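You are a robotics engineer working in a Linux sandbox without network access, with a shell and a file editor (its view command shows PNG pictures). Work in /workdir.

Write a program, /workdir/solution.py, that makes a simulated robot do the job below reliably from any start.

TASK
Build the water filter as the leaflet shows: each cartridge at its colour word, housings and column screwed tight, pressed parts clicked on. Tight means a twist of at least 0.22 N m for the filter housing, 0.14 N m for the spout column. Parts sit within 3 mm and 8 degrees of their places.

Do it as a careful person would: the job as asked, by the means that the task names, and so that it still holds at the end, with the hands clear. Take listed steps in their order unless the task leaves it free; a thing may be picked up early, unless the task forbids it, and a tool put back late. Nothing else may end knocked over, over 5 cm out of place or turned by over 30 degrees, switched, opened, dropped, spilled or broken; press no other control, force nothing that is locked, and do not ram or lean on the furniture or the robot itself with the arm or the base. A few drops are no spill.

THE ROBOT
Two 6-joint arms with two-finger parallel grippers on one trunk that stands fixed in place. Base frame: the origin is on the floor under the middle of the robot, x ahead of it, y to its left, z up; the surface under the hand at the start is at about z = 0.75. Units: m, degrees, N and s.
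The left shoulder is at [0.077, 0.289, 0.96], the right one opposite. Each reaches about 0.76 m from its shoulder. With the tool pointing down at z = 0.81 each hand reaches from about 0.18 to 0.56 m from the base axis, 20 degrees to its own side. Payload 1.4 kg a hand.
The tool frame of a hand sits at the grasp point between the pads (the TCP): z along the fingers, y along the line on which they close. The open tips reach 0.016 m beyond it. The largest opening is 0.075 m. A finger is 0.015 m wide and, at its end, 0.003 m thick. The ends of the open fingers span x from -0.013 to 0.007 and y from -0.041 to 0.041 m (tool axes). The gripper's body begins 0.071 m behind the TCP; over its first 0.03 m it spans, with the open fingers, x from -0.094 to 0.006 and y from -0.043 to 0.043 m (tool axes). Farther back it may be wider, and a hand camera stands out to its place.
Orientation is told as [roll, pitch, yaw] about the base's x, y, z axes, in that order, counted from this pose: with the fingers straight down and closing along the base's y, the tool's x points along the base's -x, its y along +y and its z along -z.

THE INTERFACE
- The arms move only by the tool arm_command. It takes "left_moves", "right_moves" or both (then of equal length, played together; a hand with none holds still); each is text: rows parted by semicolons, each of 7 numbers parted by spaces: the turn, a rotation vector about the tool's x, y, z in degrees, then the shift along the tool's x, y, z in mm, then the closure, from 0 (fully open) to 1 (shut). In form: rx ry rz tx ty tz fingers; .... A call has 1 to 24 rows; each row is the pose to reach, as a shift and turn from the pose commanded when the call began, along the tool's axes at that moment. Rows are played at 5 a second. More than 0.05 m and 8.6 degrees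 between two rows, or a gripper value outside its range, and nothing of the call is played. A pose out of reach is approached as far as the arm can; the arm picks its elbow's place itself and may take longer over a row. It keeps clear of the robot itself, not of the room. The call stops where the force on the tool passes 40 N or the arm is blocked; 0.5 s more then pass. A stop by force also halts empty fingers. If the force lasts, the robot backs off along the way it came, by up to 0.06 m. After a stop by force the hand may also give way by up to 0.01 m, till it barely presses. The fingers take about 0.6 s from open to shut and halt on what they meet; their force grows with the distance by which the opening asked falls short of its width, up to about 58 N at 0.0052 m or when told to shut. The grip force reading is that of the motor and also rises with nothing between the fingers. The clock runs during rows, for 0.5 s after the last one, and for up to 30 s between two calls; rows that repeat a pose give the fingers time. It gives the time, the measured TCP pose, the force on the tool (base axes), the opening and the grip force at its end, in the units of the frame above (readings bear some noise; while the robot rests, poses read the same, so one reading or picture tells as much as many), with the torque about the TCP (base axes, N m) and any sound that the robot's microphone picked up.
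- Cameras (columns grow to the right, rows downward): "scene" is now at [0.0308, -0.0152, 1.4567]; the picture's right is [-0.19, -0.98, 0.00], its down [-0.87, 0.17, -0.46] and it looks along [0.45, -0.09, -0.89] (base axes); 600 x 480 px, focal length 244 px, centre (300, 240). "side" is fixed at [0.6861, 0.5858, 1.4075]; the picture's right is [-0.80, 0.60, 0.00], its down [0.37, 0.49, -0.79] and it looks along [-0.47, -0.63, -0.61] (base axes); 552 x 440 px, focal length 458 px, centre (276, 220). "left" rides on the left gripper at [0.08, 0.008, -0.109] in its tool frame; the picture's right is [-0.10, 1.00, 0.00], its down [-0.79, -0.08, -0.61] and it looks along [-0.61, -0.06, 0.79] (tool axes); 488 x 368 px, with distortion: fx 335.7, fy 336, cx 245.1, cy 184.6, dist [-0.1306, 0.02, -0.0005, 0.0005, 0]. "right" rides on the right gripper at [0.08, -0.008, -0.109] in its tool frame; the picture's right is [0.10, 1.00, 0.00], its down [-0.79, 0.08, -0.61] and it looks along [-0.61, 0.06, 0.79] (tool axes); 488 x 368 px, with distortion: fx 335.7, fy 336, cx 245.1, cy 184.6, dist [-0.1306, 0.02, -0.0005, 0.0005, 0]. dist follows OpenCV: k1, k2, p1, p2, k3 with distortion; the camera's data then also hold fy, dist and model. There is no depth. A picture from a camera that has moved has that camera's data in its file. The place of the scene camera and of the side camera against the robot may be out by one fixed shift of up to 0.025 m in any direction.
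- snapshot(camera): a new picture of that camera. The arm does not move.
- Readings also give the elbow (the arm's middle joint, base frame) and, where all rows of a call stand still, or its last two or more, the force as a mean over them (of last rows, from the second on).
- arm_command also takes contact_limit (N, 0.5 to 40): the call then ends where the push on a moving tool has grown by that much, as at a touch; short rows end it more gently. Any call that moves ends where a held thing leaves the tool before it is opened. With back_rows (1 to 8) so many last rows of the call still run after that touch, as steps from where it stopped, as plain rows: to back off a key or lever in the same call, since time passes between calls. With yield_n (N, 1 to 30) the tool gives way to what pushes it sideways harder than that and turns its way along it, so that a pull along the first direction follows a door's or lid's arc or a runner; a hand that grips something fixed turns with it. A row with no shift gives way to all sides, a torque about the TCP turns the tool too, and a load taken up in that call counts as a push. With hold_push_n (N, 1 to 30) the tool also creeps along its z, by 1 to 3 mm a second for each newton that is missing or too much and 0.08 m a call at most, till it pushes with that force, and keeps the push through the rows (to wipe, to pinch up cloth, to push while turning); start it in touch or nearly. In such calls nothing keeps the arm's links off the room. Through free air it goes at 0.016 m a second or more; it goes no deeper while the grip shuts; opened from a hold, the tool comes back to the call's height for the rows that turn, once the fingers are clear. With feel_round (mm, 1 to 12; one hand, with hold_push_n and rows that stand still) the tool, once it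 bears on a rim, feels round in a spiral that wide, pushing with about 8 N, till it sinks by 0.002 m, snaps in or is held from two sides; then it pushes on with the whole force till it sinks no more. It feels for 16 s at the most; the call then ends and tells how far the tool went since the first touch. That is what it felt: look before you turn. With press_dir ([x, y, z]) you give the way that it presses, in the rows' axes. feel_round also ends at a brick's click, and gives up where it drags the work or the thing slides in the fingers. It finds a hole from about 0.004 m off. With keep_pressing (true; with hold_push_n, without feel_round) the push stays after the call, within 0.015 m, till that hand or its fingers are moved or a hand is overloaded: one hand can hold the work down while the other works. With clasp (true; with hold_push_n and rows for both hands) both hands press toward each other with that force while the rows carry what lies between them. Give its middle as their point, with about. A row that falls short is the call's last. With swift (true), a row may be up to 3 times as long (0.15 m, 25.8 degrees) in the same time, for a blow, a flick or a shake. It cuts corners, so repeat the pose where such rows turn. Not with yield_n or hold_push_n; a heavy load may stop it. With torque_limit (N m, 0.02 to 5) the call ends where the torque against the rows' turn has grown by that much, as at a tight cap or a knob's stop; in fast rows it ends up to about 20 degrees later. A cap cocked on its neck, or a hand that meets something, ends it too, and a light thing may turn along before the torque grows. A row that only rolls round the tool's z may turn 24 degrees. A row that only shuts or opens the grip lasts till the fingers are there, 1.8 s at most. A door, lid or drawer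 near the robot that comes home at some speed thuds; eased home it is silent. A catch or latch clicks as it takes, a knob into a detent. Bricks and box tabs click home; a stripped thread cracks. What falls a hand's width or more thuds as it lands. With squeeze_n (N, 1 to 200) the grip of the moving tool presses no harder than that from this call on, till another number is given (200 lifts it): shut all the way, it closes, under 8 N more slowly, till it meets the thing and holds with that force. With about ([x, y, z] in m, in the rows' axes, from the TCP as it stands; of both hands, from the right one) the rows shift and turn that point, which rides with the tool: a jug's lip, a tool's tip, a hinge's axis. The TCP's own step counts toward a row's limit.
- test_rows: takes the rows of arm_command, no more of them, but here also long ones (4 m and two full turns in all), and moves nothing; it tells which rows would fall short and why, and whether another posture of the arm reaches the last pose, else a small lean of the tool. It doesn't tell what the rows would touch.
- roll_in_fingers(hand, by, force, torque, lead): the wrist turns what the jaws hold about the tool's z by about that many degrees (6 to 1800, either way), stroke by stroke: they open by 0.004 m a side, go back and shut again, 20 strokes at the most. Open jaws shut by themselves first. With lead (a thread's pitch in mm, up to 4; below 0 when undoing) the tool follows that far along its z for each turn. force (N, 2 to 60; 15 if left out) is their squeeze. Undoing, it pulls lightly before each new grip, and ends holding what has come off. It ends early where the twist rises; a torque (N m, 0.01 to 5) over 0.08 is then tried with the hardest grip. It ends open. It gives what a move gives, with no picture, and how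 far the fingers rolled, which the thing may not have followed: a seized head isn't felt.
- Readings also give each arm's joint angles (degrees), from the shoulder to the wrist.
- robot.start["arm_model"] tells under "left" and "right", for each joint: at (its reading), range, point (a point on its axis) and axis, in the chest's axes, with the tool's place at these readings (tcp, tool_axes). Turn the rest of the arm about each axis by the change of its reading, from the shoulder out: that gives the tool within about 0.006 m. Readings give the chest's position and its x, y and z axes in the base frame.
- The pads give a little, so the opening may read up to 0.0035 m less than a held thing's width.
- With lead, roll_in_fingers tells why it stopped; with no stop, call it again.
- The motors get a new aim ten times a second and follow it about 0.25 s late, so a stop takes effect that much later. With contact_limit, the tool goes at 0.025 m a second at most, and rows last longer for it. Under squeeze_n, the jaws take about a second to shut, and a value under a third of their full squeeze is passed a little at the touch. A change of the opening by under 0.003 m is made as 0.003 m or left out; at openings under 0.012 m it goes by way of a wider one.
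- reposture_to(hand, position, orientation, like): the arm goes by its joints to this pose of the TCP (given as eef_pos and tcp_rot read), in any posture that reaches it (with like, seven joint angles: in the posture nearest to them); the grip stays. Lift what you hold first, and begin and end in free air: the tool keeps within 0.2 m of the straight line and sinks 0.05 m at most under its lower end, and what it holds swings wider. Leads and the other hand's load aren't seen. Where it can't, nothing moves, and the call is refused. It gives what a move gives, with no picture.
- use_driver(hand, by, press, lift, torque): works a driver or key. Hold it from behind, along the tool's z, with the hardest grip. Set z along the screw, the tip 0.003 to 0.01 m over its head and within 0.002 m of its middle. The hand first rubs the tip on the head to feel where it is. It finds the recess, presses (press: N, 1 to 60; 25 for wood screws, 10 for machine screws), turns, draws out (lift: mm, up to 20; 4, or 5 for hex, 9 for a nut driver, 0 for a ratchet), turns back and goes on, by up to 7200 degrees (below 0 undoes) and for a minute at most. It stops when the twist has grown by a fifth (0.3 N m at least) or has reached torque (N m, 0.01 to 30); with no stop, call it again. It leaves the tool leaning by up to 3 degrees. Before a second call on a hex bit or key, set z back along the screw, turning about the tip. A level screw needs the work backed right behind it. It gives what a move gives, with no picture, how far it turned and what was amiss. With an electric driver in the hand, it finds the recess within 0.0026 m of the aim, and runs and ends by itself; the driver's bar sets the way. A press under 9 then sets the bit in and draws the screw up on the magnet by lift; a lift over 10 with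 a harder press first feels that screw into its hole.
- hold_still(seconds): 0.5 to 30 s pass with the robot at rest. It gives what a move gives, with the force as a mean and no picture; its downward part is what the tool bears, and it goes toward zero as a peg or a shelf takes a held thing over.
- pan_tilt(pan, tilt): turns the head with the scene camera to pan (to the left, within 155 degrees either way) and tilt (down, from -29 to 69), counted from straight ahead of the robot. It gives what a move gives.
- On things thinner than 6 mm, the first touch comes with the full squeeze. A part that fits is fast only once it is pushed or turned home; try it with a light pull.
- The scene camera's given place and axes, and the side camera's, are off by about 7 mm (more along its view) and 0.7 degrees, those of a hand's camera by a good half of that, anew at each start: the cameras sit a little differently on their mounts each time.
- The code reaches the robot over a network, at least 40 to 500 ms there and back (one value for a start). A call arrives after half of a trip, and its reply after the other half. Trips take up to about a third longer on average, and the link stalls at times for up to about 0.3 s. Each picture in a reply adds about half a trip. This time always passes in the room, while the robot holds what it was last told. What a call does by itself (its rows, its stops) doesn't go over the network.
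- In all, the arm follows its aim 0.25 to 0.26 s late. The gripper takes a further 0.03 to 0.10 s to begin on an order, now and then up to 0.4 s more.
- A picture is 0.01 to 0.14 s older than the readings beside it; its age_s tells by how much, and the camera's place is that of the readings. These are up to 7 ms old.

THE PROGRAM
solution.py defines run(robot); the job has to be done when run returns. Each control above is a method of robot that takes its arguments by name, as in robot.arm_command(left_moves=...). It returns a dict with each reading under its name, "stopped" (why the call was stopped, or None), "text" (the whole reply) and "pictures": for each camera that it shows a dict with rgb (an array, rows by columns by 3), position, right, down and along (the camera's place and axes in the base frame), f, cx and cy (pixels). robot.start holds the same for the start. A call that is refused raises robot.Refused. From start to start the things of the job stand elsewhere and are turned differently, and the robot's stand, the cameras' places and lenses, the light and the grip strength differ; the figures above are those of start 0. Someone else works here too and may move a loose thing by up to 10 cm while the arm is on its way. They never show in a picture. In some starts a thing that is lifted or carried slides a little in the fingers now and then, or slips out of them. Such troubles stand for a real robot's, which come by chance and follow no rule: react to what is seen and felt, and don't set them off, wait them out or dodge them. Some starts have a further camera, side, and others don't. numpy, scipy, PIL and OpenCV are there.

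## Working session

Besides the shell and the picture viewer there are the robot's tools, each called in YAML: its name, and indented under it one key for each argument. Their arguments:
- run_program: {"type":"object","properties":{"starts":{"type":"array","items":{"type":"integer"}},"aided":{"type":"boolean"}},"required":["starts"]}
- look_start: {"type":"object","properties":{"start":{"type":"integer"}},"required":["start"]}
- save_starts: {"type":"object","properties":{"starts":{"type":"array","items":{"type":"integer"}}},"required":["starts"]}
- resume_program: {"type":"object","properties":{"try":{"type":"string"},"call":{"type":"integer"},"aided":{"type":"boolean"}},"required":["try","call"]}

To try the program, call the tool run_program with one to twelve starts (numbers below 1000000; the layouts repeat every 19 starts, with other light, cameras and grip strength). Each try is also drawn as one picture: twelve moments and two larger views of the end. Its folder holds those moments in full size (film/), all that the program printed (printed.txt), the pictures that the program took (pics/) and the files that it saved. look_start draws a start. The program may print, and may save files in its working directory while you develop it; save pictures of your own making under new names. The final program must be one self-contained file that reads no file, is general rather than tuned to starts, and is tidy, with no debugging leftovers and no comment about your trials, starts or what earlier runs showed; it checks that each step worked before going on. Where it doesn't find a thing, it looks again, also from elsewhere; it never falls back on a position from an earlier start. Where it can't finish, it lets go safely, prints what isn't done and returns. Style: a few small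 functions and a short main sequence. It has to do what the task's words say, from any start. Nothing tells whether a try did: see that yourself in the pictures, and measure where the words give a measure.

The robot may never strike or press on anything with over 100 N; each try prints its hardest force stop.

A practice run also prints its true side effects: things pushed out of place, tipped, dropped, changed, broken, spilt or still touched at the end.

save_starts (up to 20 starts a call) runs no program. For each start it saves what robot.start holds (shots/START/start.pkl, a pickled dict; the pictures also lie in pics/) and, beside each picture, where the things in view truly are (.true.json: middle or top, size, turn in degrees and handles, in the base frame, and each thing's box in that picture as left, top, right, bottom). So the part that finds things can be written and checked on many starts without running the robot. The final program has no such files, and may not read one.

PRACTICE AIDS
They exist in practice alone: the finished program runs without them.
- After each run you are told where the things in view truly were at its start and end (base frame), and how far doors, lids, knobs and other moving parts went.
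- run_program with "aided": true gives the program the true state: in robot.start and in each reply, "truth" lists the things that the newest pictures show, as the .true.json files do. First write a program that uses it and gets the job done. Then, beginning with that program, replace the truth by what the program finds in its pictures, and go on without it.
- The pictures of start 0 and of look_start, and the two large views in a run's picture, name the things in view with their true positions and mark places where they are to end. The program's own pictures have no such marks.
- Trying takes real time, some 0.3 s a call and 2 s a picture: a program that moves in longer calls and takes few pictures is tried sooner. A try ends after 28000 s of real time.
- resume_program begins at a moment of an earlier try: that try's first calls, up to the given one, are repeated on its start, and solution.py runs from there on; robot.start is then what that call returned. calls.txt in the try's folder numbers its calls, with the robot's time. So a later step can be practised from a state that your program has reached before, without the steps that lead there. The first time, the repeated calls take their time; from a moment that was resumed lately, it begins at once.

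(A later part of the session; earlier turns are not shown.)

run_program:
  starts: [133,138,144,146,148,134,135,137,139,141,143,149]
  aided: true

```text
start 133: the program ran to its end; ended at 276 s after 114 calls; force stops 0; side effects: filter is still touched; picture: runs/029_start133/film.png
truly, at the start (base frame, m): filter base middle [0.35, -0.09, 0.776], turned -90.0 degrees; housing seal middle [0.384, -0.273, 0.76], turned 130.0 degrees; sediment cartridge middle [0.3, 0.205, 0.808], turned -90.0 degrees; cartridge cap middle [0.205, 0.295, 0.761], turned -90.0 degrees; housing seal middle [0.411, -0.383, 0.763], turned -91.0 degrees; carbon cartridge middle [0.3, 0.115, 0.808], turned -90.0 degrees; cartridge cap middle [0.205, 0.205, 0.761], turned -90.0 degrees; housing seal middle [0.384, -0.475, 0.762], turned -113.0 degrees; mineral cartridge middle [0.3, 0.295, 0.808], turned -90.0 degrees; cartridge cap middle [0.205, 0.115, 0.761], turned -90.0 degrees; inlet strainer middle [0.213, -0.28, 0.764], turned -91.0 degrees; flow limiter middle [0.308, -0.281, 0.764], turned -91.0 degrees; filter housing middle [0.425, 0.299, 0.82], turned -16.0 degrees; filter housing middle [0.519, 0.199, 0.816], turned 158.0 degrees; filter housing middle [0.4, 0.115, 0.82], turned -90.0 degrees; inlet elbow middle [0.22, -0.345, 0.772], turned -91.0 degrees
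truly, at the end (base frame, m): filter base middle [0.343, -0.093, 0.776], turned -90.0 degrees; housing seal middle [0.366, -0.175, 0.782], turned 77.0 degrees; sediment cartridge middle [0.3, 0.205, 0.808], turned -90.0 degrees; cartridge cap middle [0.205, 0.295, 0.761], turned -90.0 degrees; housing seal middle [0.366, -0.093, 0.782], turned 18.0 degrees; carbon cartridge middle [0.3, 0.115, 0.808], turned -90.0 degrees; cartridge cap middle [0.205, 0.205, 0.761], turned -90.0 degrees; housing seal middle [0.384, -0.475, 0.762], turned -113.0 degrees; mineral cartridge middle [0.3, 0.295, 0.808], turned -90.0 degrees; cartridge cap middle [0.205, 0.115, 0.761], turned -90.0 degrees; inlet strainer middle [0.213, -0.28, 0.764], turned -91.0 degrees; flow limiter middle [0.308, -0.281, 0.764], turned -91.0 degrees; filter housing middle [0.425, 0.299, 0.82], turned -16.0 degrees; filter housing middle [0.519, 0.199, 0.816], turned 158.0 degrees; filter housing middle [0.4, 0.115, 0.82], turned -90.0 degrees; inlet elbow middle [0.22, -0.345, 0.772], turned -91.0 degrees
EXC

start 138: the program ran to its end; ended at 506 s after 241 calls; force stops 1, the hardest at 40 N; side effects: none; picture: runs/029_start138/film.png
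truly, at the start (base frame, m): filter base middle [0.387, -0.032, 0.776], turned 3.0 degrees; housing seal middle [0.378, -0.204, 0.76], turned 30.0 degrees; sediment cartridge middle [0.3, 0.303, 0.808], turned -93.0 degrees; cartridge cap middle [0.21, 0.398, 0.761], turned -93.0 degrees; housing seal middle [0.405, -0.285, 0.763], turned -90.0 degrees; carbon cartridge middle [0.296, 0.213, 0.808], turned -93.0 degrees; cartridge cap middle [0.205, 0.308, 0.761], turned -93.0 degrees; housing seal middle [0.405, -0.375, 0.763], turned -90.0 degrees; mineral cartridge middle [0.305, 0.393, 0.808], turned -93.0 degrees; cartridge cap middle [0.201, 0.218, 0.761], turned -93.0 degrees; inlet strainer middle [0.205, -0.185, 0.764], turned -90.0 degrees; flow limiter middle [0.3, -0.185, 0.764], turned -90.0 degrees; filter housing middle [0.428, 0.479, 0.816], turned -66.0 degrees; filter housing middle [0.4, 0.298, 0.82], turned -93.0 degrees; filter housing middle [0.395, 0.208, 0.82], turned -93.0 degrees; inlet elbow middle [0.213, -0.25, 0.772], turned -90.0 degrees
truly, at the end (base frame, m): filter base middle [0.383, -0.034, 0.776], turned 4.0 degrees; housing seal middle [0.298, -0.018, 0.782], turned 8.0 degrees; sediment cartridge middle [0.299, -0.017, 0.834], turned -148.0 degrees; cartridge cap middle [0.21, 0.398, 0.761], turned -93.0 degrees; housing seal middle [0.381, -0.011, 0.782], turned 22.0 degrees; carbon cartridge middle [0.381, -0.012, 0.834], turned -102.0 degrees; cartridge cap middle [0.205, 0.308, 0.761], turned -93.0 degrees; housing seal middle [0.463, -0.005, 0.782], turned 18.0 degrees; mineral cartridge middle [0.462, -0.004, 0.834], turned -136.0 degrees; cartridge cap middle [0.298, -0.017, 0.887], turned -12.0 degrees; inlet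 strainer middle [0.205, -0.185, 0.764], turned -90.0 degrees; flow limiter middle [0.3, -0.185, 0.764], turned -90.0 degrees; filter housing middle [0.428, 0.479, 0.816], turned -66.0 degrees; filter housing middle [0.4, 0.298, 0.82], turned -93.0 degrees; filter housing middle [0.395, 0.208, 0.82], turned -93.0 degrees; inlet elbow middle [0.213, -0.25, 0.772], turned -90.0 degrees
EXC

start 144: the program ran to its end; ended at 528 s after 242 calls; force stops 0; side effects: none; picture: runs/029_start144/film.png
truly, at the start (base frame, m): filter base middle [0.35, -0.04, 0.776], turned -90.0 degrees; housing seal middle [0.425, -0.246, 0.764], turned -168.0 degrees; sediment cartridge middle [0.268, 0.252, 0.808], turned -91.0 degrees; cartridge cap middle [0.175, 0.344, 0.761], turned -91.0 degrees; housing seal middle [0.405, -0.335, 0.763], turned -90.0 degrees; carbon cartridge middle [0.266, 0.162, 0.808], turned -91.0 degrees; cartridge cap middle [0.173, 0.255, 0.761], turned -91.0 degrees; housing seal middle [0.438, -0.418, 0.764], turned 46.0 degrees; mineral cartridge middle [0.27, 0.342, 0.808], turned -91.0 degrees; cartridge cap middle [0.171, 0.165, 0.761], turned -91.0 degrees; inlet strainer middle [0.205, -0.235, 0.764], turned -90.0 degrees; flow limiter middle [0.3, -0.235, 0.764], turned -90.0 degrees; filter housing middle [0.487, 0.331, 0.816], turned -117.0 degrees; filter housing middle [0.368, 0.25, 0.82], turned -91.0 degrees; filter housing middle [0.366, 0.16, 0.82], turned -91.0 degrees; inlet elbow middle [0.213, -0.3, 0.772], turned -90.0 degrees
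truly, at the end (base frame, m): filter base middle [0.34, -0.039, 0.776], turned -86.0 degrees; housing seal middle [0.368, -0.119, 0.782], turned 161.0 degrees; sediment cartridge middle [0.358, 0.044, 0.834], turned -137.0 degrees; cartridge cap middle [0.175, 0.345, 0.761], turned -91.0 degrees; housing seal middle [0.363, -0.038, 0.782], turned 19.0 degrees; carbon cartridge middle [0.363, -0.038, 0.834], turned -116.0 degrees; cartridge cap middle [0.173, 0.255, 0.761], turned -91.0 degrees; housing seal middle [0.358, 0.044, 0.782], turned 174.0 degrees; mineral cartridge middle [0.368, -0.119, 0.834], turned -129.0 degrees; cartridge cap middle [0.171, 0.165, 0.761], turned -91.0 degrees; inlet strainer middle [0.205, -0.235, 0.764], turned -90.0 degrees; flow limiter middle [0.3, -0.235, 0.764], turned -90.0 degrees; filter housing middle [0.487, 0.331, 0.816], turned -117.0 degrees; filter housing middle [0.368, 0.25, 0.82], turned -91.0 degrees; filter housing middle [0.366, 0.16, 0.82], turned -91.0 degrees; inlet elbow middle [0.213, -0.3, 0.772], turned -90.0 degrees
EXC

start 146: the program ran to its end; ended at 616 s after 304 calls; force stops 0; side effects: none; picture: runs/029_start146/film.png
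truly, at the start (base frame, m): filter base middle [0.55, -0.09, 0.776], turned -90.0 degrees; housing seal middle [0.552, -0.286, 0.76], turned -36.0 degrees; sediment cartridge middle [0.5, 0.205, 0.808], turned -90.0 degrees; cartridge cap middle [0.405, 0.295, 0.761], turned -90.0 degrees; housing seal middle [0.589, -0.382, 0.763], turned -90.0 degrees; carbon cartridge middle [0.5, 0.115, 0.808], turned -90.0 degrees; cartridge cap middle [0.405, 0.205, 0.761], turned -90.0 degrees; housing seal middle [0.556, -0.471, 0.762], turned 88.0 degrees; mineral cartridge middle [0.5, 0.295, 0.808], turned -90.0 degrees; cartridge cap middle [0.405, 0.115, 0.761], turned -90.0 degrees; inlet strainer middle [0.39, -0.281, 0.764], turned -90.0 degrees; flow limiter middle [0.485, -0.282, 0.764], turned -90.0 degrees; filter housing middle [0.743, 0.346, 0.816], turned 118.0 degrees; filter housing middle [0.706, 0.204, 0.816], turned 6.0 degrees; filter housing middle [0.6, 0.115, 0.82], turned -90.0 degrees; inlet elbow middle [0.397, -0.346, 0.772], turned -90.0 degrees
truly, at the end (base frame, m): filter base middle [0.547, -0.092, 0.776], turned -92.0 degrees; housing seal middle [0.567, -0.174, 0.782], turned -96.0 degrees; sediment cartridge middle [0.5, 0.205, 0.808], turned -90.0 degrees; cartridge cap middle [0.405, 0.295, 0.761], turned -90.0 degrees; housing seal middle [0.57, -0.093, 0.782], turned 3.0 degrees; carbon cartridge middle [0.5, 0.115, 0.808], turned -90.0 degrees; cartridge cap middle [0.405, 0.205, 0.761], turned -90.0 degrees; housing seal middle [0.572, -0.01, 0.782], turned -163.0 degrees; mineral cartridge middle [0.509, -0.002, 0.834], turned -108.0 degrees; cartridge cap middle [0.405, 0.115, 0.761], turned -90.0 degrees; inlet strainer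 middle [0.39, -0.281, 0.764], turned -90.0 degrees; flow limiter middle [0.485, -0.282, 0.764], turned -90.0 degrees; filter housing middle [0.743, 0.346, 0.816], turned 118.0 degrees; filter housing middle [0.706, 0.204, 0.816], turned 6.0 degrees; filter housing middle [0.6, 0.115, 0.82], turned -90.0 degrees; inlet elbow middle [0.397, -0.346, 0.772], turned -90.0 degrees
Stopped: no orange cartridge was found. Not mounted: orange cartridge, black cartridge, white cartridge, cap, cap, cap, housing, housing, housing, strainer, limiter, elbow, column, knob, spout

start 148: the program ran to its end; ended at 1549 s after 770 calls; force stops 0; side effects: none; picture: runs/029_start148/film.png
truly, at the start (base frame, m): filter base middle [0.4, -0.04, 0.776], turned -90.0 degrees; housing seal middle [0.421, -0.238, 0.763], turned -88.0 degrees; sediment cartridge middle [0.349, 0.255, 0.808], turned -88.0 degrees; cartridge cap middle [0.25, 0.341, 0.761], turned -88.0 degrees; housing seal middle [0.425, -0.328, 0.763], turned -88.0 degrees; carbon cartridge middle [0.353, 0.165, 0.808], turned -88.0 degrees; cartridge cap middle [0.254, 0.251, 0.761], turned -88.0 degrees; housing seal middle [0.428, -0.418, 0.763], turned -88.0 degrees; mineral cartridge middle [0.345, 0.345, 0.808], turned -88.0 degrees; cartridge cap middle [0.258, 0.161, 0.761], turned -88.0 degrees; inlet strainer middle [0.221, -0.235, 0.764], turned -88.0 degrees; flow limiter middle [0.316, -0.231, 0.764], turned -88.0 degrees; filter housing middle [0.421, 0.355, 0.82], turned 141.0 degrees; filter housing middle [0.449, 0.259, 0.82], turned -88.0 degrees; filter housing middle [0.453, 0.169, 0.82], turned -88.0 degrees; inlet elbow middle [0.231, -0.299, 0.772], turned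 -88.0 degrees
truly, at the end (base frame, m): filter base middle [0.396, -0.039, 0.776], turned -89.0 degrees; housing seal middle [0.42, -0.121, 0.782], turned -134.0 degrees; sediment cartridge middle [0.417, 0.042, 0.834], turned -115.0 degrees; cartridge cap middle [0.417, 0.042, 0.887], turned 180.0 degrees; housing seal middle [0.42, -0.039, 0.782], turned 10.0 degrees; carbon cartridge middle [0.419, -0.039, 0.834], turned -106.0 degrees; cartridge cap middle [0.419, -0.038, 0.887], turned -122.0 degrees; housing seal middle [0.418, 0.043, 0.782], turned 31.0 degrees; mineral cartridge middle [0.42, -0.121, 0.834], turned -145.0 degrees; cartridge cap middle [0.42, -0.121, 0.887], turned -128.0 degrees; inlet strainer middle [0.354, 0.001, 0.79], turned -19.0 degrees; flow limiter middle [0.356, -0.082, 0.79], turned -62.0 degrees; filter housing middle [0.417, 0.043, 0.851], turned 95.0 degrees; filter housing middle [0.419, -0.039, 0.851], turned -119.0 degrees; filter housing middle [0.421, -0.121, 0.851], turned -90.0 degrees; inlet elbow middle [0.347, 0.001, 0.799], turned -89.0 degrees

start 134: the program ran to its end; ended at 1426 s after 714 calls; force stops 0; side effects: none; picture: runs/029_start134/film.png
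truly, at the start (base frame, m): filter base middle [0.55, -0.14, 0.776], turned -90.0 degrees; housing seal middle [0.59, -0.348, 0.763], turned -91.0 degrees; sediment cartridge middle [0.49, 0.153, 0.808], turned -88.0 degrees; cartridge cap middle [0.392, 0.239, 0.761], turned -88.0 degrees; housing seal middle [0.664, -0.197, 0.752], turned 16.0 degrees; carbon cartridge middle [0.493, 0.063, 0.808], turned -88.0 degrees; cartridge cap middle [0.395, 0.149, 0.761], turned -88.0 degrees; housing seal middle [0.586, -0.528, 0.763], turned -91.0 degrees; mineral cartridge middle [0.486, 0.243, 0.808], turned -88.0 degrees; cartridge cap middle [0.398, 0.059, 0.761], turned -88.0 degrees; inlet strainer middle [0.391, -0.334, 0.764], turned -91.0 degrees; flow limiter middle [0.486, -0.336, 0.764], turned -91.0 degrees; filter housing middle [0.609, 0.269, 0.82], turned -164.0 degrees; filter housing middle [0.59, 0.157, 0.82], turned -88.0 degrees; filter housing middle [0.593, 0.067, 0.82], turned -88.0 degrees; inlet elbow middle [0.397, -0.399, 0.772], turned -91.0 degrees
truly, at the end (base frame, m): filter base middle [0.541, -0.137, 0.776], turned -88.0 degrees; housing seal middle [0.566, -0.219, 0.782], turned -12.0 degrees; sediment cartridge middle [0.561, -0.054, 0.834], turned -106.0 degrees; cartridge cap middle [0.56, -0.054, 0.887], turned -116.0 degrees; housing seal middle [0.563, -0.137, 0.782], turned 10.0 degrees; carbon cartridge middle [0.563, -0.136, 0.834], turned -113.0 degrees; cartridge cap middle [0.563, -0.136, 0.887], turned -126.0 degrees; housing seal middle [0.561, -0.055, 0.782], turned 11.0 degrees; mineral cartridge middle [0.566, -0.218, 0.834], turned -126.0 degrees; cartridge cap middle [0.567, -0.218, 0.887], turned -126.0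 degrees; inlet strainer middle [0.499, -0.097, 0.79], turned -74.0 degrees; flow limiter middle [0.501, -0.179, 0.79], turned -86.0 degrees; filter housing middle [0.561, -0.054, 0.851], turned 167.0 degrees; filter housing middle [0.564, -0.136, 0.851], turned -106.0 degrees; filter housing middle [0.566, -0.218, 0.851], turned -94.0 degrees; inlet elbow middle [0.491, -0.098, 0.799], turned -88.0 degrees

start 135: the program ran to its end; ended at 1202 s after 590 calls; force stops 0; side effects: none; picture: runs/029_start135/film.png
truly, at the start (base frame, m): filter base middle [0.5, -0.14, 0.776], turned -90.0 degrees; housing seal middle [0.555, -0.345, 0.763], turned -90.0 degrees; sediment cartridge middle [0.45, 0.155, 0.808], turned -90.0 degrees; cartridge cap middle [0.355, 0.245, 0.761], turned -90.0 degrees; housing seal middle [0.555, -0.435, 0.763], turned -90.0 degrees; carbon cartridge middle [0.45, 0.065, 0.808], turned -90.0 degrees; cartridge cap middle [0.355, 0.155, 0.761], turned -90.0 degrees; housing seal middle [0.545, -0.55, 0.761], turned -75.0 degrees; mineral cartridge middle [0.45, 0.245, 0.808], turned -90.0 degrees; cartridge cap middle [0.355, 0.065, 0.761], turned -90.0 degrees; inlet strainer middle [0.355, -0.335, 0.764], turned -90.0 degrees; flow limiter middle [0.45, -0.335, 0.764], turned -90.0 degrees; filter housing middle [0.527, 0.238, 0.82], turned -117.0 degrees; filter housing middle [0.658, 0.18, 0.816], turned 36.0 degrees; filter housing middle [0.55, 0.065, 0.82], turned -90.0 degrees; inlet elbow middle [0.363, -0.4, 0.772], turned -90.0 degrees
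truly, at the end (base frame, m): filter base middle [0.495, -0.138, 0.776], turned -88.0 degrees; housing seal middle [0.521, -0.219, 0.782], turned -13.0 degrees; sediment cartridge middle [0.516, -0.056, 0.834], turned -109.0 degrees; cartridge cap middle [0.516, -0.056, 0.887], turned -117.0 degrees; housing seal middle [0.518, -0.138, 0.782], turned 0.0 degrees; carbon cartridge middle [0.518, -0.137, 0.834], turned -116.0 degrees; cartridge cap middle [0.518, -0.137, 0.887], turned -129.0 degrees; housing seal middle [0.516, -0.055, 0.782], turned 41.0 degrees; mineral cartridge middle [0.522, -0.219, 0.834], turned -131.0 degrees; cartridge cap middle [0.522, -0.22, 0.887], turned -132.0 degrees; inlet strainer middle [0.355, -0.335, 0.764], turned -90.0 degrees; flow limiter middle [0.45, -0.335, 0.764], turned -90.0 degrees; filter housing middle [0.518, -0.137, 0.851], turned -172.0 degrees; filter housing middle [0.627, -0.11, 0.777], turned -109.0 degrees; filter housing middle [0.521, -0.219, 0.851], turned -97.0 degrees; inlet elbow middle [0.363, -0.4, 0.772], turned -90.0 degrees
Stopped: no housing was found. Not mounted: housing, strainer, limiter, elbow, column, knob, spout

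start 137: the program ran to its end; ended at 1686 s after 804 calls; force stops 0; side effects: none; picture: runs/029_start137/film.png
truly, at the start (base frame, m): filter base middle [0.45, -0.04, 0.776], turned -90.0 degrees; housing seal middle [0.505, -0.245, 0.763], turned -90.0 degrees; sediment cartridge middle [0.39, 0.289, 0.808], turned -13.0 degrees; cartridge cap middle [0.305, 0.345, 0.761], turned -90.0 degrees; housing seal middle [0.505, -0.335, 0.763], turned -90.0 degrees; carbon cartridge middle [0.4, 0.165, 0.808], turned -90.0 degrees; cartridge cap middle [0.305, 0.255, 0.761], turned -90.0 degrees; housing seal middle [0.505, -0.425, 0.763], turned -90.0 degrees; mineral cartridge middle [0.4, 0.345, 0.808], turned -90.0 degrees; cartridge cap middle [0.305, 0.165, 0.761], turned -90.0 degrees; inlet strainer middle [0.305, -0.235, 0.764], turned -90.0 degrees; flow limiter middle [0.4, -0.235, 0.764], turned -90.0 degrees; filter housing middle [0.623, 0.341, 0.816], turned 94.0 degrees; filter housing middle [0.5, 0.255, 0.82], turned -90.0 degrees; filter housing middle [0.5, 0.165, 0.82], turned -90.0 degrees; inlet elbow middle [0.313, -0.3, 0.772], turned -90.0 degrees
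truly, at the end (base frame, m): filter base middle [0.447, -0.037, 0.776], turned -89.0 degrees; housing seal middle [0.471, -0.119, 0.782], turned -133.0 degrees; sediment cartridge middle [0.468, 0.045, 0.834], turned -45.0 degrees; cartridge cap middle [0.468, 0.045, 0.887], turned -164.0 degrees; housing seal middle [0.47, -0.037, 0.782], turned 10.0 degrees; carbon cartridge middle [0.469, -0.037, 0.834], turned -108.0 degrees; cartridge cap middle [0.469, -0.038, 0.887], turned -89.0 degrees; housing seal middle [0.469, 0.046, 0.782], turned 28.0 degrees; mineral cartridge middle [0.471, -0.119, 0.834], turned -67.0 degrees; cartridge cap middle [0.47, -0.119, 0.887], turned -128.0 degrees; inlet strainer middle [0.408, -0.257, 0.76], turned -42.0 degrees; flow limiter middle [0.4, -0.236, 0.764], turned -99.0 degrees; filter housing middle [0.469, 0.045, 0.851], turned 65.0 degrees; filter housing middle [0.47, -0.037, 0.851], turned -119.0 degrees; filter housing middle [0.47, -0.119, 0.851], turned -106.0 degrees; inlet elbow middle [0.313, -0.3, 0.772], turned -90.0 degrees
Stopped: no hand can get at the strainer. Not mounted: strainer, limiter, elbow, column, knob, spout

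start 139: the program ran to its end; ended at 349 s after 144 calls; force stops 0; side effects: none; picture: runs/029_start139/film.png
truly, at the start (base frame, m): filter base middle [0.45, -0.19, 0.776], turned -90.0 degrees; housing seal middle [0.463, -0.371, 0.76], turned 65.0 degrees; sediment cartridge middle [0.4, 0.105, 0.808], turned -90.0 degrees; cartridge cap middle [0.305, 0.195, 0.761], turned -90.0 degrees; housing seal middle [0.489, -0.484, 0.763], turned -90.0 degrees; carbon cartridge middle [0.4, 0.015, 0.808], turned -90.0 degrees; cartridge cap middle [0.305, 0.105, 0.761], turned -90.0 degrees; housing seal middle [0.489, -0.596, 0.763], turned 170.0 degrees; mineral cartridge middle [0.4, 0.195, 0.808], turned -90.0 degrees; cartridge cap middle [0.305, 0.015, 0.761], turned -90.0 degrees; inlet strainer middle [0.289, -0.385, 0.764], turned -90.0 degrees; flow limiter middle [0.384, -0.384, 0.764], turned -90.0 degrees; filter housing middle [0.489, 0.184, 0.82], turned -179.0 degrees; filter housing middle [0.617, 0.101, 0.816], turned -116.0 degrees; filter housing middle [0.5, 0.015, 0.82], turned -90.0 degrees; inlet elbow middle [0.297, -0.45, 0.772], turned -90.0 degrees
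truly, at the end (base frame, m): filter base middle [0.44, -0.192, 0.776], turned -89.0 degrees; housing seal middle [0.465, -0.273, 0.782], turned 141.0 degrees; sediment cartridge middle [0.4, 0.105, 0.808], turned -90.0 degrees; cartridge cap middle [0.305, 0.195, 0.761], turned -90.0 degrees; housing seal middle [0.463, -0.191, 0.782], turned -10.0 degrees; carbon cartridge middle [0.4, 0.015, 0.808], turned -90.0 degrees; cartridge cap middle [0.305, 0.105, 0.761], turned -90.0 degrees; housing seal middle [0.461, -0.11, 0.782], turned -97.0 degrees; mineral cartridge middle [0.4, 0.195, 0.808], turned -90.0 degrees; cartridge cap middle [0.305, 0.015, 0.761], turned -90.0 degrees; inlet strainer middle [0.289, -0.384, 0.764], turned -90.0 degrees; flow limiter middle [0.384, -0.384, 0.764], turned -90.0 degrees; filter housing middle [0.489, 0.184, 0.82], turned -179.0 degrees; filter housing middle [0.617, 0.101, 0.816], turned -116.0 degrees; filter housing middle [0.5, 0.015, 0.82], turned -90.0 degrees; inlet elbow middle [0.297, -0.449, 0.772], turned -90.0 degrees
EXC

start 141: the program ran to its end; ended at 1621 s after 733 calls; force stops 0; side effects: none; picture: runs/029_start141/film.png
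truly, at the start (base frame, m): filter base middle [0.511, -0.094, 0.776], turned -87.0 degrees; housing seal middle [0.589, -0.303, 0.764], turned 47.0 degrees; sediment cartridge middle [0.417, 0.236, 0.808], turned 179.0 degrees; cartridge cap middle [0.355, 0.295, 0.761], turned -90.0 degrees; housing seal middle [0.555, -0.385, 0.763], turned -90.0 degrees; carbon cartridge middle [0.45, 0.115, 0.808], turned -90.0 degrees; cartridge cap middle [0.355, 0.205, 0.761], turned -90.0 degrees; housing seal middle [0.572, -0.488, 0.76], turned -30.0 degrees; mineral cartridge middle [0.45, 0.295, 0.808], turned -90.0 degrees; cartridge cap middle [0.355, 0.115, 0.761], turned -90.0 degrees; inlet strainer middle [0.355, -0.285, 0.764], turned -90.0 degrees; flow limiter middle [0.45, -0.285, 0.764], turned -90.0 degrees; filter housing middle [0.529, 0.266, 0.82], turned 20.0 degrees; filter housing middle [0.675, 0.263, 0.816], turned 15.0 degrees; filter housing middle [0.55, 0.115, 0.82], turned -90.0 degrees; inlet elbow middle [0.363, -0.35, 0.772], turned -90.0 degrees
truly, at the end (base frame, m): filter base middle [0.508, -0.096, 0.776], turned -89.0 degrees; housing seal middle [0.532, -0.177, 0.782], turned 118.0 degrees; sediment cartridge middle [0.529, -0.013, 0.834], turned 152.0 degrees; cartridge cap middle [0.528, -0.013, 0.887], turned -124.0 degrees; housing seal middle [0.531, -0.096, 0.782], turned 0.0 degrees; carbon cartridge middle [0.531, -0.095, 0.834], turned -129.0 degrees; cartridge cap middle [0.532, -0.095, 0.887], turned -127.0 degrees; housing seal middle [0.529, -0.014, 0.782], turned 88.0 degrees; mineral cartridge middle [0.532, -0.178, 0.834], turned -105.0 degrees; cartridge cap middle [0.532, -0.178, 0.887], turned -131.0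 degrees; filter housing middle [0.531, -0.095, 0.851], turned -11.0 degrees; filter housing middle [0.53, -0.013, 0.851], turned -12.0 degrees; filter housing middle [0.532, -0.177, 0.851], turned -96.0 degrees; inlet elbow middle [0.46, -0.055, 0.799], turned -89.0 degrees; spout column middle [0.467, -0.137, 0.817], turned -44.0 degrees; swivel spout middle [0.438, -0.138, 0.885], turned -89.0 degrees

start 143: the program ran to its end; ended at 1761 s after 907 calls; force stops 0; side effects: none; picture: runs/029_start143/film.png
truly, at the start (base frame, m): filter base middle [0.45, -0.14, 0.776], turned -90.0 degrees; housing seal middle [0.541, -0.323, 0.764], turned 19.0 degrees; sediment cartridge middle [0.378, 0.169, 0.808], turned -96.0 degrees; cartridge cap middle [0.292, 0.268, 0.761], turned -96.0 degrees; housing seal middle [0.513, -0.413, 0.76], turned 96.0 degrees; carbon cartridge middle [0.368, 0.08, 0.808], turned -96.0 degrees; cartridge cap middle [0.283, 0.179, 0.761], turned -96.0 degrees; housing seal middle [0.542, -0.528, 0.764], turned 15.0 degrees; mineral cartridge middle [0.387, 0.259, 0.808], turned -96.0 degrees; cartridge cap middle [0.274, 0.089, 0.761], turned -96.0 degrees; inlet strainer middle [0.303, -0.341, 0.764], turned -87.0 degrees; flow limiter middle [0.398, -0.337, 0.764], turned -87.0 degrees; filter housing middle [0.605, 0.211, 0.816], turned -11.0 degrees; filter housing middle [0.477, 0.159, 0.82], turned -96.0 degrees; filter housing middle [0.468, 0.07, 0.82], turned -96.0 degrees; inlet elbow middle [0.314, -0.405, 0.772], turned -87.0 degrees
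truly, at the end (base frame, m): filter base middle [0.446, -0.139, 0.776], turned -89.0 degrees; housing seal middle [0.47, -0.22, 0.782], turned -57.0 degrees; sediment cartridge middle [0.467, -0.056, 0.834], turned -117.0 degrees; cartridge cap middle [0.466, -0.056, 0.887], turned -84.0 degrees; housing seal middle [0.469, -0.138, 0.782], turned -172.0 degrees; carbon cartridge middle [0.469, -0.139, 0.834], turned -125.0 degrees; cartridge cap middle [0.469, -0.139, 0.887], turned -141.0 degrees; housing seal middle [0.467, -0.057, 0.782], turned 114.0 degrees; mineral cartridge middle [0.47, -0.221, 0.834], turned -141.0 degrees; cartridge cap middle [0.47, -0.222, 0.887], turned -146.0 degrees; inlet strainer middle [0.403, -0.099, 0.79], turned -3.0 degrees; flow limiter middle [0.391, -0.339, 0.76], turned -86.0 degrees; filter housing middle [0.467, -0.057, 0.851], turned -39.0 degrees; filter housing middle [0.469, -0.139, 0.851], turned -115.0 degrees; filter housing middle [0.47, -0.221, 0.851], turned -120.0 degrees; inlet elbow middle [0.318, -0.414, 0.772], turned -89.0 degrees
Stopped: no limiter was found. Not mounted: limiter, elbow, column, knob, spout

start 149: the program ran to its end; ended at 1504 s after 767 calls; force stops 0; side effects: none; picture: runs/029_start149/film.png
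truly, at the start (base frame, m): filter base middle [0.462, -0.044, 0.776], turned -88.0 degrees; housing seal middle [0.505, -0.245, 0.763], turned -90.0 degrees; sediment cartridge middle [0.393, 0.251, 0.808], turned -2.0 degrees; cartridge cap middle [0.3, 0.159, 0.761], turned -2.0 degrees; housing seal middle [0.495, -0.332, 0.763], turned 86.0 degrees; carbon cartridge middle [0.483, 0.248, 0.808], turned -2.0 degrees; cartridge cap middle [0.39, 0.156, 0.761], turned -2.0 degrees; housing seal middle [0.474, -0.431, 0.761], turned -176.0 degrees; mineral cartridge middle [0.303, 0.254, 0.808], turned -2.0 degrees; cartridge cap middle [0.48, 0.153, 0.761], turned -2.0 degrees; inlet strainer middle [0.305, -0.235, 0.764], turned -90.0 degrees; flow limiter middle [0.4, -0.235, 0.764], turned -90.0 degrees; filter housing middle [0.307, 0.354, 0.82], turned -2.0 degrees; filter housing middle [0.625, 0.292, 0.816], turned 99.0 degrees; filter housing middle [0.487, 0.348, 0.82], turned -2.0 degrees; inlet elbow middle [0.313, -0.3, 0.772], turned -90.0 degrees
truly, at the end (base frame, m): filter base middle [0.454, -0.042, 0.776], turned -84.0 degrees; housing seal middle [0.485, -0.121, 0.782], turned -131.0 degrees; sediment cartridge middle [0.469, 0.042, 0.834], turned -39.0 degrees; cartridge cap middle [0.469, 0.043, 0.887], turned -3.0 degrees; housing seal middle [0.476, -0.039, 0.782], turned -175.0 degrees; carbon cartridge middle [0.476, -0.039, 0.834], turned -36.0 degrees; cartridge cap middle [0.486, -0.121, 0.887], turned -31.0 degrees; housing seal middle [0.468, 0.042, 0.782], turned -58.0 degrees; mineral cartridge middle [0.486, -0.121, 0.834], turned -95.0 degrees; cartridge cap middle [0.476, -0.039, 0.887], turned -55.0 degrees; inlet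 strainer middle [0.409, -0.006, 0.79], turned -48.0 degrees; flow limiter middle [0.417, -0.087, 0.79], turned -35.0 degrees; filter housing middle [0.468, 0.042, 0.851], turned -101.0 degrees; filter housing middle [0.485, -0.121, 0.851], turned 41.0 degrees; filter housing middle [0.477, -0.039, 0.851], turned -65.0 degrees; inlet elbow middle [0.402, -0.006, 0.799], turned -81.0 degrees
```

```bash
cd /workdir; for s in 133 138 144 139; do echo "== $s"; grep -A30 Traceback runs/029_start$s/dev.txt | tail -12 | cut -c1-200; done
```

```text
== 133
  File "solution.py", line 668, in jaws
    return self.play(rest=rest, **options)
           ~~~~~~~~~^^^^^^^^^^^^^^^^^^^^^^
  File "solution.py", line 590, in play
    stopped, rows = self.send(rows[:24], **options), rows[24:]
                    ~~~~~~~~~^^^^^^^^^^^^^^^^^^^^^^
  File "solution.py", line 580, in send
    return reply['stopped'] or 'the arm was blocked' * differ(forward(self.read), forward(aims[-1]), 15, 10)
                               ~~~~~~~~~~~~~~~~~~~~~~^~~~~~~~~~~~~~~~~~~~~~~~~~~~~~~~~~~~~~~~~~~~~~~~~~~~~~~
TypeError: can't multiply sequence by non-int of type 'numpy.bool'

END 114 t=276 cpu 57 rss 265
== 138
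    return self.follow(self.path(goals, step), **options)
           ~~~~~~~~~~~^^^^^^^^^^^^^^^^^^^^^^^^^^^^^^^^^^^
  File "solution.py", line 605, in follow
    stopped = self.play(*aims, **options)
  File "solution.py", line 590, in play
    stopped, rows = self.send(rows[:24], **options), rows[24:]
                    ~~~~~~~~~^^^^^^^^^^^^^^^^^^^^^^
  File "solution.py", line 580, in send
    return reply['stopped'] or 'the arm was blocked' * differ(forward(self.read), forward(aims[-1]), 15, 10)
                               ~~~~~~~~~~~~~~~~~~~~~~^~~~~~~~~~~~~~~~~~~~~~~~~~~~~~~~~~~~~~~~~~~~~~~~~~~~~~~
TypeError: can't multiply sequence by non-int of type 'numpy.bool'

== 144
    ~~~~~~~~~^^^^^^^^^^^^^^^^^^^^^^^^^^^^^
  File "solution.py", line 1074, in move
    hand.go(*self.route(hand, goal))
    ~~~~~~~^^^^^^^^^^^^^^^^^^^^^^^^^
  File "solution.py", line 620, in go
    return self.follow(self.path(goals, step), **options)
           ~~~~~~~~~~~^^^^^^^^^^^^^^^^^^^^^^^^^^^^^^^^^^^
  File "solution.py", line 605, in follow
    stopped = self.play(*aims, **options)
  File "solution.py", line 590, in play
    stopped, rows = self.send(rows[:24], **options), rows[24:]
                    ~~~~~~~~~^^^^^^^^^^^^^^^^^^^^^^
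== 139
  File "solution.py", line 668, in jaws
    return self.play(rest=rest, **options)
           ~~~~~~~~~^^^^^^^^^^^^^^^^^^^^^^
  File "solution.py", line 590, in play
    stopped, rows = self.send(rows[:24], **options), rows[24:]
                    ~~~~~~~~~^^^^^^^^^^^^^^^^^^^^^^
  File "solution.py", line 580, in send
    return reply['stopped'] or 'the arm was blocked' * differ(forward(self.read), forward(aims[-1]), 15, 10)
                               ~~~~~~~~~~~~~~~~~~~~~~^~~~~~~~~~~~~~~~~~~~~~~~~~~~~~~~~~~~~~~~~~~~~~~~~~~~~~~
TypeError: can't multiply sequence by non-int of type 'numpy.bool'

END 144 t=348 cpu 48 rss 269
```

```bash
cd /workdir && for s in 133 138 144 146 148 134 135 137 139 141 143 149; do echo "== $s"; awk '/^MARK/{k=$5} /MISHAP|SLID|NOT THERE|MISSING|Traceback|ROUTE|turn back|VAR/{print k": "substr($0,3,70)}' runs/029_start$s/dev.txt | uniq -c; done
```

```text
== 133
      1 2: aceback (most recent call last):
== 138
      1 7: MISHAP stopped in row 1 (left hand): the force on the tool passed its 
      1 8: aceback (most recent call last):
== 144
      2 7: MISHAP no hand can get at the cap
      1 7: aceback (most recent call last):
== 146
      2 4: MISHAP the orange cartridge could not be brought to its place
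      1 4: MISHAP stopped in row 6 (right hand): the held thing left the tool; th
      1 4: MISSING orange cartridge 0.08 [614.5  22.9 753.7]
      1 4: MISSING orange cartridge 0.06 [510.5  31.5 753.7]
      1 4: MISSING orange cartridge 0.07 [531.5  31.5 753.7]
== 148
      1 15:   VAR inject -11
      1 15:   turn back -10.1 (np.float64(4.154781946501022), True) -0.02 0.0279
      1 15:   turn back -10.6 (np.float64(-5.107373493257995), False) -0.03 0.0281
      1 18:   VAR inject 11
      1 18:   turn back 10.3 (np.float64(5.037696843240812), False) 0.04 0.0078
== 134
== 135
      1 11: MISHAP stopped in row 4 (left hand): the held thing left the tool; the
      1 11: MISSING housing 0.02 [548.4 279.5 753.7]
      1 12: MISSING housing 0.02 [500.4 195.5 753.7]
      1 12: MISSING housing 0.04 [ 606.5 -115.5  753.7]
      1 12: MISSING housing 0.06 [ 588.5 -130.5  753.7]
== 137
      1 13: NOT THERE
      1 13: MISHAP the fingers missed the strainer
      1 13: MISSING strainer 0.23 [ 431.3 -294.9  753.7]
      1 13: MISHAP the fingers missed the strainer
      1 13: MISSING strainer 0.25 [ 436.8 -302.1  753.7]
      3 13: MISHAP the fingers missed the strainer
      1 13: MISSING strainer 0.17 [378.7 -87.7 753.7]
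      1 13: MISSING strainer 0.19 [801.5 550.5 753.7]
      1 13: MISHAP no hand can get at the strainer
== 139
      1 3: aceback (most recent call last):
== 141
      1 1: MISHAP the fingers missed the seal
      1 3: MISHAP the tray came up with the seal
      1 15:   VAR inject -11
      1 15:   turn back -11.2 (np.float64(-5.41535609152612), False) -0.05 0.0281
      1 18:   VAR inject 11
      1 18:   turn back 9.4 (np.float64(4.896267801376814), False) 0.02 0.0078
== 143
      1 1: MISHAP the fingers missed the seal
      1 14: NOT THERE
      1 14: MISHAP stopped in row 1 (right hand): the held thing left the tool; th
      1 14: MISHAP the fingers missed the limiter
      1 14: NOT THERE
      2 14: MISHAP the fingers missed the limiter
      1 14: MISSING limiter 0.12 [ 380.8 -329.2  753.7]
      1 14: MISSING limiter 0.08 [ 381.5 -328.5  753.7]
      1 14: MISHAP the fingers missed the limiter
      1 14: MISSING limiter 0.11 [ 460.5 -402.3  753.7]
      1 14: MISSING limiter 0.08 [ 453.5 -394.5  753.7]
      1 14: MISSING limiter 0.08 [ 456.5 -397.5  753.7]
== 149
      1 8: MISHAP the cap did not go in
```

```bash
cd /workdir && cat st.sh; . ./st.sh; st runs/029_start146 4 4 190 | head -60
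```

```text
st () 
{ 
    awk -v a="step $2 " -v b="step $(($3+1)) " 'index($0,"MARK")==1&&index($0,a){p=1} index($0,"MARK")==1&&index($0,b){p=0} p' runs/$1/dev.txt | cut -c1-${4:-140}
}awk: fatal: cannot open file `runs/runs/029_start146/dev.txt' for reading: No such file or directory
```

```bash
cd /workdir && . ./st.sh; st runs/029_start135 11 11 190 | head -40; echo; st runs/029_start137 13 13 190 | head -50
```

```text
awk: fatal: cannot open file `runs/runs/029_start135/dev.txt' for reading: No such file or directory
awk: fatal: cannot open file `runs/runs/029_start137/dev.txt' for reading: No such file or directory
```

```bash
cd /workdir && . ./st.sh; st runs/029_start143 14 14 190 | head -50; echo; st runs/029_start138 7 8 250 | head -60
```

```text
awk: fatal: cannot open file `runs/runs/029_start143/dev.txt' for reading: No such file or directory
awk: fatal: cannot open file `runs/runs/029_start138/dev.txt' for reading: No such file or directory
```

```bash
cd /workdir && . ./st.sh; st 029_start146 4 4 170 | head -60
```

```text
MARK 152 t=333 step 4 orange cartridge cpu 48
  plan orange cartridge [496. 296. 754.] 4.6 left direct p55 y-1 p55 y-43 level 50
    #155 fit orange ca  q 0.41 seen 0.72 [0.  0.1 0. ] [ 4.5 -0.7 -0.7] z 753.0
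    #158 fit orange ca  q 0.10 seen 1.00 [0.1 0.2 0. ] [ 0.2  0.4 -2.2] z 751.5
   at grasp [ 0.2  0.4  0.   1.4 -0.9 -1.2]
   width 37.4 of 38.2
   lag 6.2
    #161 fit orange ca held q 0.24 seen 0.71 [ 0.2 -1.3  0. ] [ 0.   0.3 -0.7] z 781.2
    #161 fit orange ca held q 0.26 seen 0.71 [ 0.1 -1.9 -0. ] [ 0.3  0.3 -0.8] z 781.2
  MISHAP the orange cartridge could not be brought to its place
  MISHAP the orange cartridge could not be brought to its place
    #170 fit orange ca held q 0.12 seen 0.73 [ 0.3  1.5 -0. ] [ 0.6 -0.3 -0.9] z 795.0
    #170 fit orange ca held q 0.12 seen 0.73 [ 0.4  1.8 -0. ] [ 0.5 -0.2 -0.9] z 795.0
   put down [ 0.6 -0.7  0.1  3.7  3.3 -1.2]
  plan orange cartridge [511.  -4. 780.] 0.2 right direct p27 y33 p27 y14 level 50
    base False [-0.  0.  0.]
    #177 fit orange ca  q 0.43 seen 0.74 [-0.   0.1  0. ] [-0.2  2.2 -2.8] z 777.2
    #180 fit orange ca  q 0.49 seen 1.00 [0.1 0.4 0. ] [-1.1 -0.3 -1.7] z 778.3
   at grasp [ 0.1  0.2  0.1  0.4 -0.9  1.7]
   width 37.1 of 38.2
   lag 11.9
    #183 fit orange ca held q 0.46 seen 0.70 [0.  0.6 0. ] [-0.1  0.1  0.3] z 801.4
    #183 fit orange ca held q 0.46 seen 0.70 [0.1 0.6 0. ] [-0.2  0.1  0.3] z 801.5
   #184 391s  stopped in row 6 (right hand): the held thing left the tool; the commanded pose is now the 
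  MISHAP stopped in row 6 (right hand): the held thing left the tool; the commanded pose is now the measured one
  MISSING orange cartridge 0.08 [614.5  22.9 753.7]
  MISSING orange cartridge 0.06 [510.5  31.5 753.7]
  MISSING orange cartridge 0.07 [531.5  31.5 753.7]
END 304 t=616 cpu 59 rss 269
```

```bash
cd /workdir && . ./st.sh; st 029_start135 11 11 170 | head -24; echo; st 029_start137 13 13 170 | head -40
```

```text
MARK 361 t=750 step 11 housing cpu 64
  plan housing [658. 178. 754.] 9.4 left direct p62 y4 p62 y-29 level 118
    #364 fit housing  q 0.83 seen 0.58 [ 0.1 -0.   0. ] [-2.2  1.  -4.1] z 749.6
    #367 fit housing  q 0.35 seen 0.37 [ 0.  0. -0.] [ 0.9 -0.  -0.5] z 753.2
   at grasp [ 0.  -0.   0.   3.1  0.2 -0.1]
   width 32.6 of 33.6
   lag 8.7
    #370 fit housing held q 0.23 seen 0.20 [-0.  -0.2 -0. ] [ 0.5  0.1 -0.2] z 779.0
    #370 fit housing held q 0.69 seen 0.22 [-0.4  0.2 -0. ] [ 0.2 -0.5 -4.4] z 774.9
   #371 769s  stopped in row 4 (left hand): the held thing left the tool; the commanded pose is now the  
  MISHAP stopped in row 4 (left hand): the held thing left the tool; the commanded pose is now the measured one
  MISSING housing 0.02 [548.4 279.5 753.7]
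  plan housing [526. 239. 754.] 9.3 left direct p62 y-8 p62 y-29 level 118
    #387 fit housing  q 0.86 seen 0.58 [ 0.1  0.1 -0. ] [-1.9 -0.7  0.2] z 753.9
    #390 fit housing  q 0.76 seen 0.37 [ 0.  0. -0.] [ 0.4  0.3 -0.3] z 753.4
   at grasp [-0.1 -0.1 -0.   0.  -0.4 -2.4]
   width 33.0 of 33.6
   lag 3.9
    #393 fit housing held q 0.65 seen 0.24 [ 0.2  0.9 -0. ] [-1.3  0.7 -0.3] z 784.4
    #393 fit housing held q 0.65 seen 0.24 [0.1 1.9 0. ] [-3.4  0.8 -0.4] z 784.3
    #396 fit housing held q 0.71 seen 0.24 [ 0.   0.2 -0. ] [-1.   0.6 -0.1] z 892.8
    #396 fit housing held q 0.71 seen 0.24 [ 0.   0.7 -0. ] [-2.   1.1 -0.2] z 892.8
    base False [-0.  0. -0.]
    #396 fit black car  q 0.00 seen 0.00 [ 0.  0. -0.] [0. 0. 0.] z 780.0

MARK 446 t=970 step 13 strainer cpu 71
  plan strainer [ 306. -236.  754.] 1.5 left direct p41 y-65 p41 y-26 level 10
    #448 fit strainer  q 0.06 seen 1.00 [0. 0. 0.] [-0.6 -4.4  1.2] z 754.9
    #450 fit strainer  q 0.01 seen 1.00 [0. 0. 0.] [0. 0. 0.] z 753.7
    #452 fit strainer  q 0.03 seen 1.00 [-0.  0.  0.] [ 1.2 -0.1  0. ] z 753.7
    #454 fit strainer  q 0.02 seen 1.00 [0. 0. 0.] [-0.6 -1.7 -0. ] z 753.7
  NOT THERE
  found strainer 0.39 [ 353. -276.  754.] 0
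  plan strainer [ 353. -276.  754.] 4.7 right direct p-20 y20 p-20 y131 level 10
    #470 fit strainer  q 0.31 seen 0.92 [-0. -0. -0.] [ 4.1 -5.1 -0.3] z 753.4
    #472 fit strainer  q 0.32 seen 0.88 [ 0. -0. -0.] [-1.4 -3.4  0.1] z 753.8
    #474 fit strainer  q 0.37 seen 1.00 [-0. -0.  0.] [-0.9  3.3 -0.3] z 753.4
    #478 fit strainer  q 0.37 seen 1.00 [-0. -0.  0.] [-0.3 -2.7 -0.4] z 753.3
   at grasp [-0.1  0.4 -0.2  1.4  2.3  2. ]
   width 0.4 of 13.0
  MISHAP the fingers missed the strainer
  MISSING strainer 0.23 [ 431.3 -294.9  753.7]
  found strainer 0.31 [ 432. -296.  754.] 0
  plan strainer [ 432. -296.  754.] 8.9 right direct p34 y-74 p34 y41 level 10
    #550 fit strainer  q 0.36 seen 1.00 [-0. -0.  0.] [-3.2  6.9 -2. ] z 751.7
    #553 fit strainer  q 0.30 seen 1.00 [-0. -0. -0.] [-0.1 -0.6 -0. ] z 753.7
   at grasp [-0.2  0.3 -0.2  0.5  0.6 -0.4]
   width 1.2 of 13.0
  MISHAP the fingers missed the strainer
  MISSING strainer 0.25 [ 436.8 -302.1  753.7]
  found strainer 0.25 [ 432. -304.  754.] 0
  plan strainer [ 432. -304.  754.] 31.5 right direct p48 y-61 p48 y41 level 10
    #623 fit strainer  q 0.40 seen 1.00 [ 0. -0.  0.] [-1.   8.3 -1. ] z 752.7
    #626 fit strainer  q 0.37 seen 0.78 [ 0.  0. -0.] [ 2.8  0.3 -0. ] z 753.7
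   at grasp [-0.1  0.1 -0.2  1.4 -2.2 -0.4]
   width 0.0 of 13.0
  MISHAP the fingers missed the strainer
  found strainer 0.34 [ 406. -252.  754.] 0
  plan strainer [ 406. -252.  754.] 6.0 right direct p41 y-67 p41 y26 level 10
    #648 fit strainer  q 0.30 seen 0.48 [ 0. -0. -0.] [ 1.1  8.4 -1.3] z 752.4
    #650 fit strainer  q 0.35 seen 0.88 [ 0. -0.  0.] [ 0.1  2.8 -0. ] z 753.7
    #654 fit strainer  q 0.26 seen 0.30 [0. 0. 0.] [-0.1  2.8 -1. ] z 752.7
   at grasp [ 0.3  0.2 -0.1  0.3 -1.7  0.3]
   #655 1394s {'squeeze_n': 20}  {'the right forearm leant on something, up to 4 N': ''}
   width 0.0 of 13.0
```

```bash
cd /workdir && . ./st.sh; st 029_start143 14 14 170 | head -36; echo; st 029_start138 7 8 200 | head -34
```

```text
MARK 542 t=1104 step 14 limiter cpu 81
  plan limiter [ 396. -337.  754.] 1.4 right direct p41 y-6 p41 y4 level 10
    #544 fit limiter  q 0.04 seen 1.00 [-0.  0. -0.] [ 5.7 -4.4  2.2] z 755.9
    #546 fit limiter  q 0.00 seen 1.00 [ 0.  0. -0.] [0. 0. 0.] z 753.7
    #548 fit limiter  q 0.00 seen 1.00 [ 0.  0. -0.] [0. 0. 0.] z 753.7
    #550 fit limiter  q 0.02 seen 1.00 [-0. -0.  0.] [4.6 8.  0.1] z 753.8
  NOT THERE
  found limiter 0.27 [ 431. -345.  754.] 0
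  plan limiter [ 431. -345.  754.] 1.4 right direct p41 y-7 p41 y4 level 10
    #562 fit limiter  q 0.24 seen 1.00 [-0.  0. -0.] [ 1.  -1.8  0.6] z 754.3
    #565 fit limiter  q 0.10 seen 1.00 [ 0. -0. -0.] [ 1.4 -1.6  0.2] z 753.9
   at grasp [-0.1  0.   0.1  1.5 -0.6  1. ]
   #566 1144s {'squeeze_n': 20} stopped in row 1 (right hand): the held thing left the tool; the commanded pose is now the 
  MISHAP stopped in row 1 (right hand): the held thing left the tool; the commanded pose is now the measured one
  plan limiter [ 432. -347.  754.] 1.4 right direct p41 y-7 p41 y4 level 10
    #573 fit limiter  q 0.18 seen 1.00 [ 0. -0. -0.] [ 7.  -7.4  1. ] z 754.7
    #575 fit limiter  q 0.24 seen 1.00 [-0.  0.  0.] [ 4.6 -2.9  0.7] z 754.4
    #579 fit limiter  q 0.13 seen 1.00 [-0.  0.  0.] [-0.8  0.6  0.9] z 754.6
   at grasp [-0.3 -0.5 -0.  -4.1  1.3  1.8]
   width 0.0 of 12.4
  MISHAP the fingers missed the limiter
  found limiter 0.18 [ 438. -351.  754.] 0
  plan limiter [ 438. -351.  754.] 1.8 right direct p41 y-38 p41 y4 level 10
    #599 fit limiter  q 0.01 seen 1.00 [-0.  0.  0.] [6.4 4.2 1. ] z 754.7
    #601 fit limiter  q 0.00 seen 1.00 [ 0.  0. -0.] [0. 0. 0.] z 753.7
    #603 fit limiter  q 0.00 seen 1.00 [ 0.  0. -0.] [0. 0. 0.] z 753.7
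    #605 fit limiter  q 0.00 seen 1.00 [ 0.  0. -0.] [0. 0. 0.] z 753.7
  NOT THERE
  found limiter 0.31 [ 383. -344.  754.] 0
  plan limiter [ 383. -344.  754.] 1.6 right direct p41 y-23 p41 y4 level 10
    #617 fit limiter  q 0.18 seen 1.00 [ 0. -0.  0.] [ 2.9 -1.7  0.6] z 754.3
    #619 fit limiter  q 0.32 seen 1.00 [-0.1 -0.   0. ] [3.5 0.1 0.5] z 754.2
    #623 fit limiter  q 0.11 seen 1.00 [-0. -0. -0.] [ 0.4 -2.3  0.1] z 753.8
   at grasp [-0.  -0.6  0.2 -2.8  0.4  1. ]
   width 0.0 of 12.4
  MISHAP the fingers missed the limiter

MARK 206 t=444 step 7 cap cpu 53
  plan cap [204. 220. 754.] 3.0 left direct p-10 y-29 p-10 y37 level 4
    #208 fit cap  q 0.46 seen 1.00 [ 0. -0. -0.] [-3.   1.6  1.3] z 755.0
    #211 fit cap  q 0.49 seen 0.11 [ 0.  0. -0.] [ 0.5 -0.2  0. ] z 753.7
   at grasp [-0.  -0.1  0.   1.1  0.3 -2.1]
   #212 456s {'squeeze_n': 40} stopped in row 1 (left hand): the force on the tool passed its limit at 40 N (the readings 
  MISHAP stopped in row 1 (left hand): the force on the tool passed its limit at 40 N (the readings are from after the stop); the commanded pose is now the measured one
  plan cap [202. 222. 754.] 3.0 left direct p-10 y-44 p-10 y37 level 4
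    #219 fit cap  q 0.45 seen 1.00 [-0.  0.  0.] [0.2 0.8 0.6] z 754.3
    #222 fit cap  q 0.46 seen 1.00 [-0. -0. -0.] [ 0.  -0.3  0.2] z 753.9
   at grasp [ 0.2  0.9  0.3  2.9 -1.   1.1]
   width 21.7 of 23.6
   lag -0.6
    #227 fit cap held q 0.69 seen 0.52 [-0.1 -0.2 -0. ] [-0.  -0.3 -0.9] z 896.7
    #227 fit cap held q 0.70 seen 0.52 [-0.3 -0.5  0. ] [ 0.2 -0.2 -1.2] z 896.4
    base True [-0.1 -2.   0.2]
    #227 fit white car  q 0.60 seen 0.62 [-0.2 -0.1  0. ] [0.4 0.5 0.6] z 780.6
     offset [0. 0.]
     peck tries 2 miss [0.1 1.1] depth 7.1
    pushed [ 0.3  0.1 -0.2 -0.7  0.6 -2.2]
    base True [0.1 0.5 1.2]
    #236 fit cap  q 0.68 seen 1.00 [0.4 0.  0. ] [-0.9  0.2  0.9] z 880.9
MARK 236 t=493 step 8 cap cpu 57
  plan cap [213. 403. 754.] 4.1 left direct p34 y109 p34 y-44 level 4
    #239 fit cap  q 0.74 seen 1.00 [-0.  -0.1  0. ] [-1.2 -2.1  0.5] z 754.2
   #241 506s   {'left hand out of reach, approached as far as the arm can': "row 2 (row 2: the arm would meet the robot's body; short by 0.005 m and 1.0 degrees)"}
Traceback (most recent call last):
  File "solution.py", line 1959, in run
    try: _run(spy)
         ~~~~^^^^^
  File "solution.py", line 1886, in run
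    persist(bench, mount, kind, flat(*place + UP * PARTS[kind].seat * MM, -np.pi / 2))
    ~~~~~~~^^^^^^^^^^^^^^^^^^^^^^^^^^^^^^^^^^^^^^^^^^^^^^^^^^^^^^^^^^^^^^^^^^^^^^^^^^^
  File "solution.py", line 1871, in persist
```

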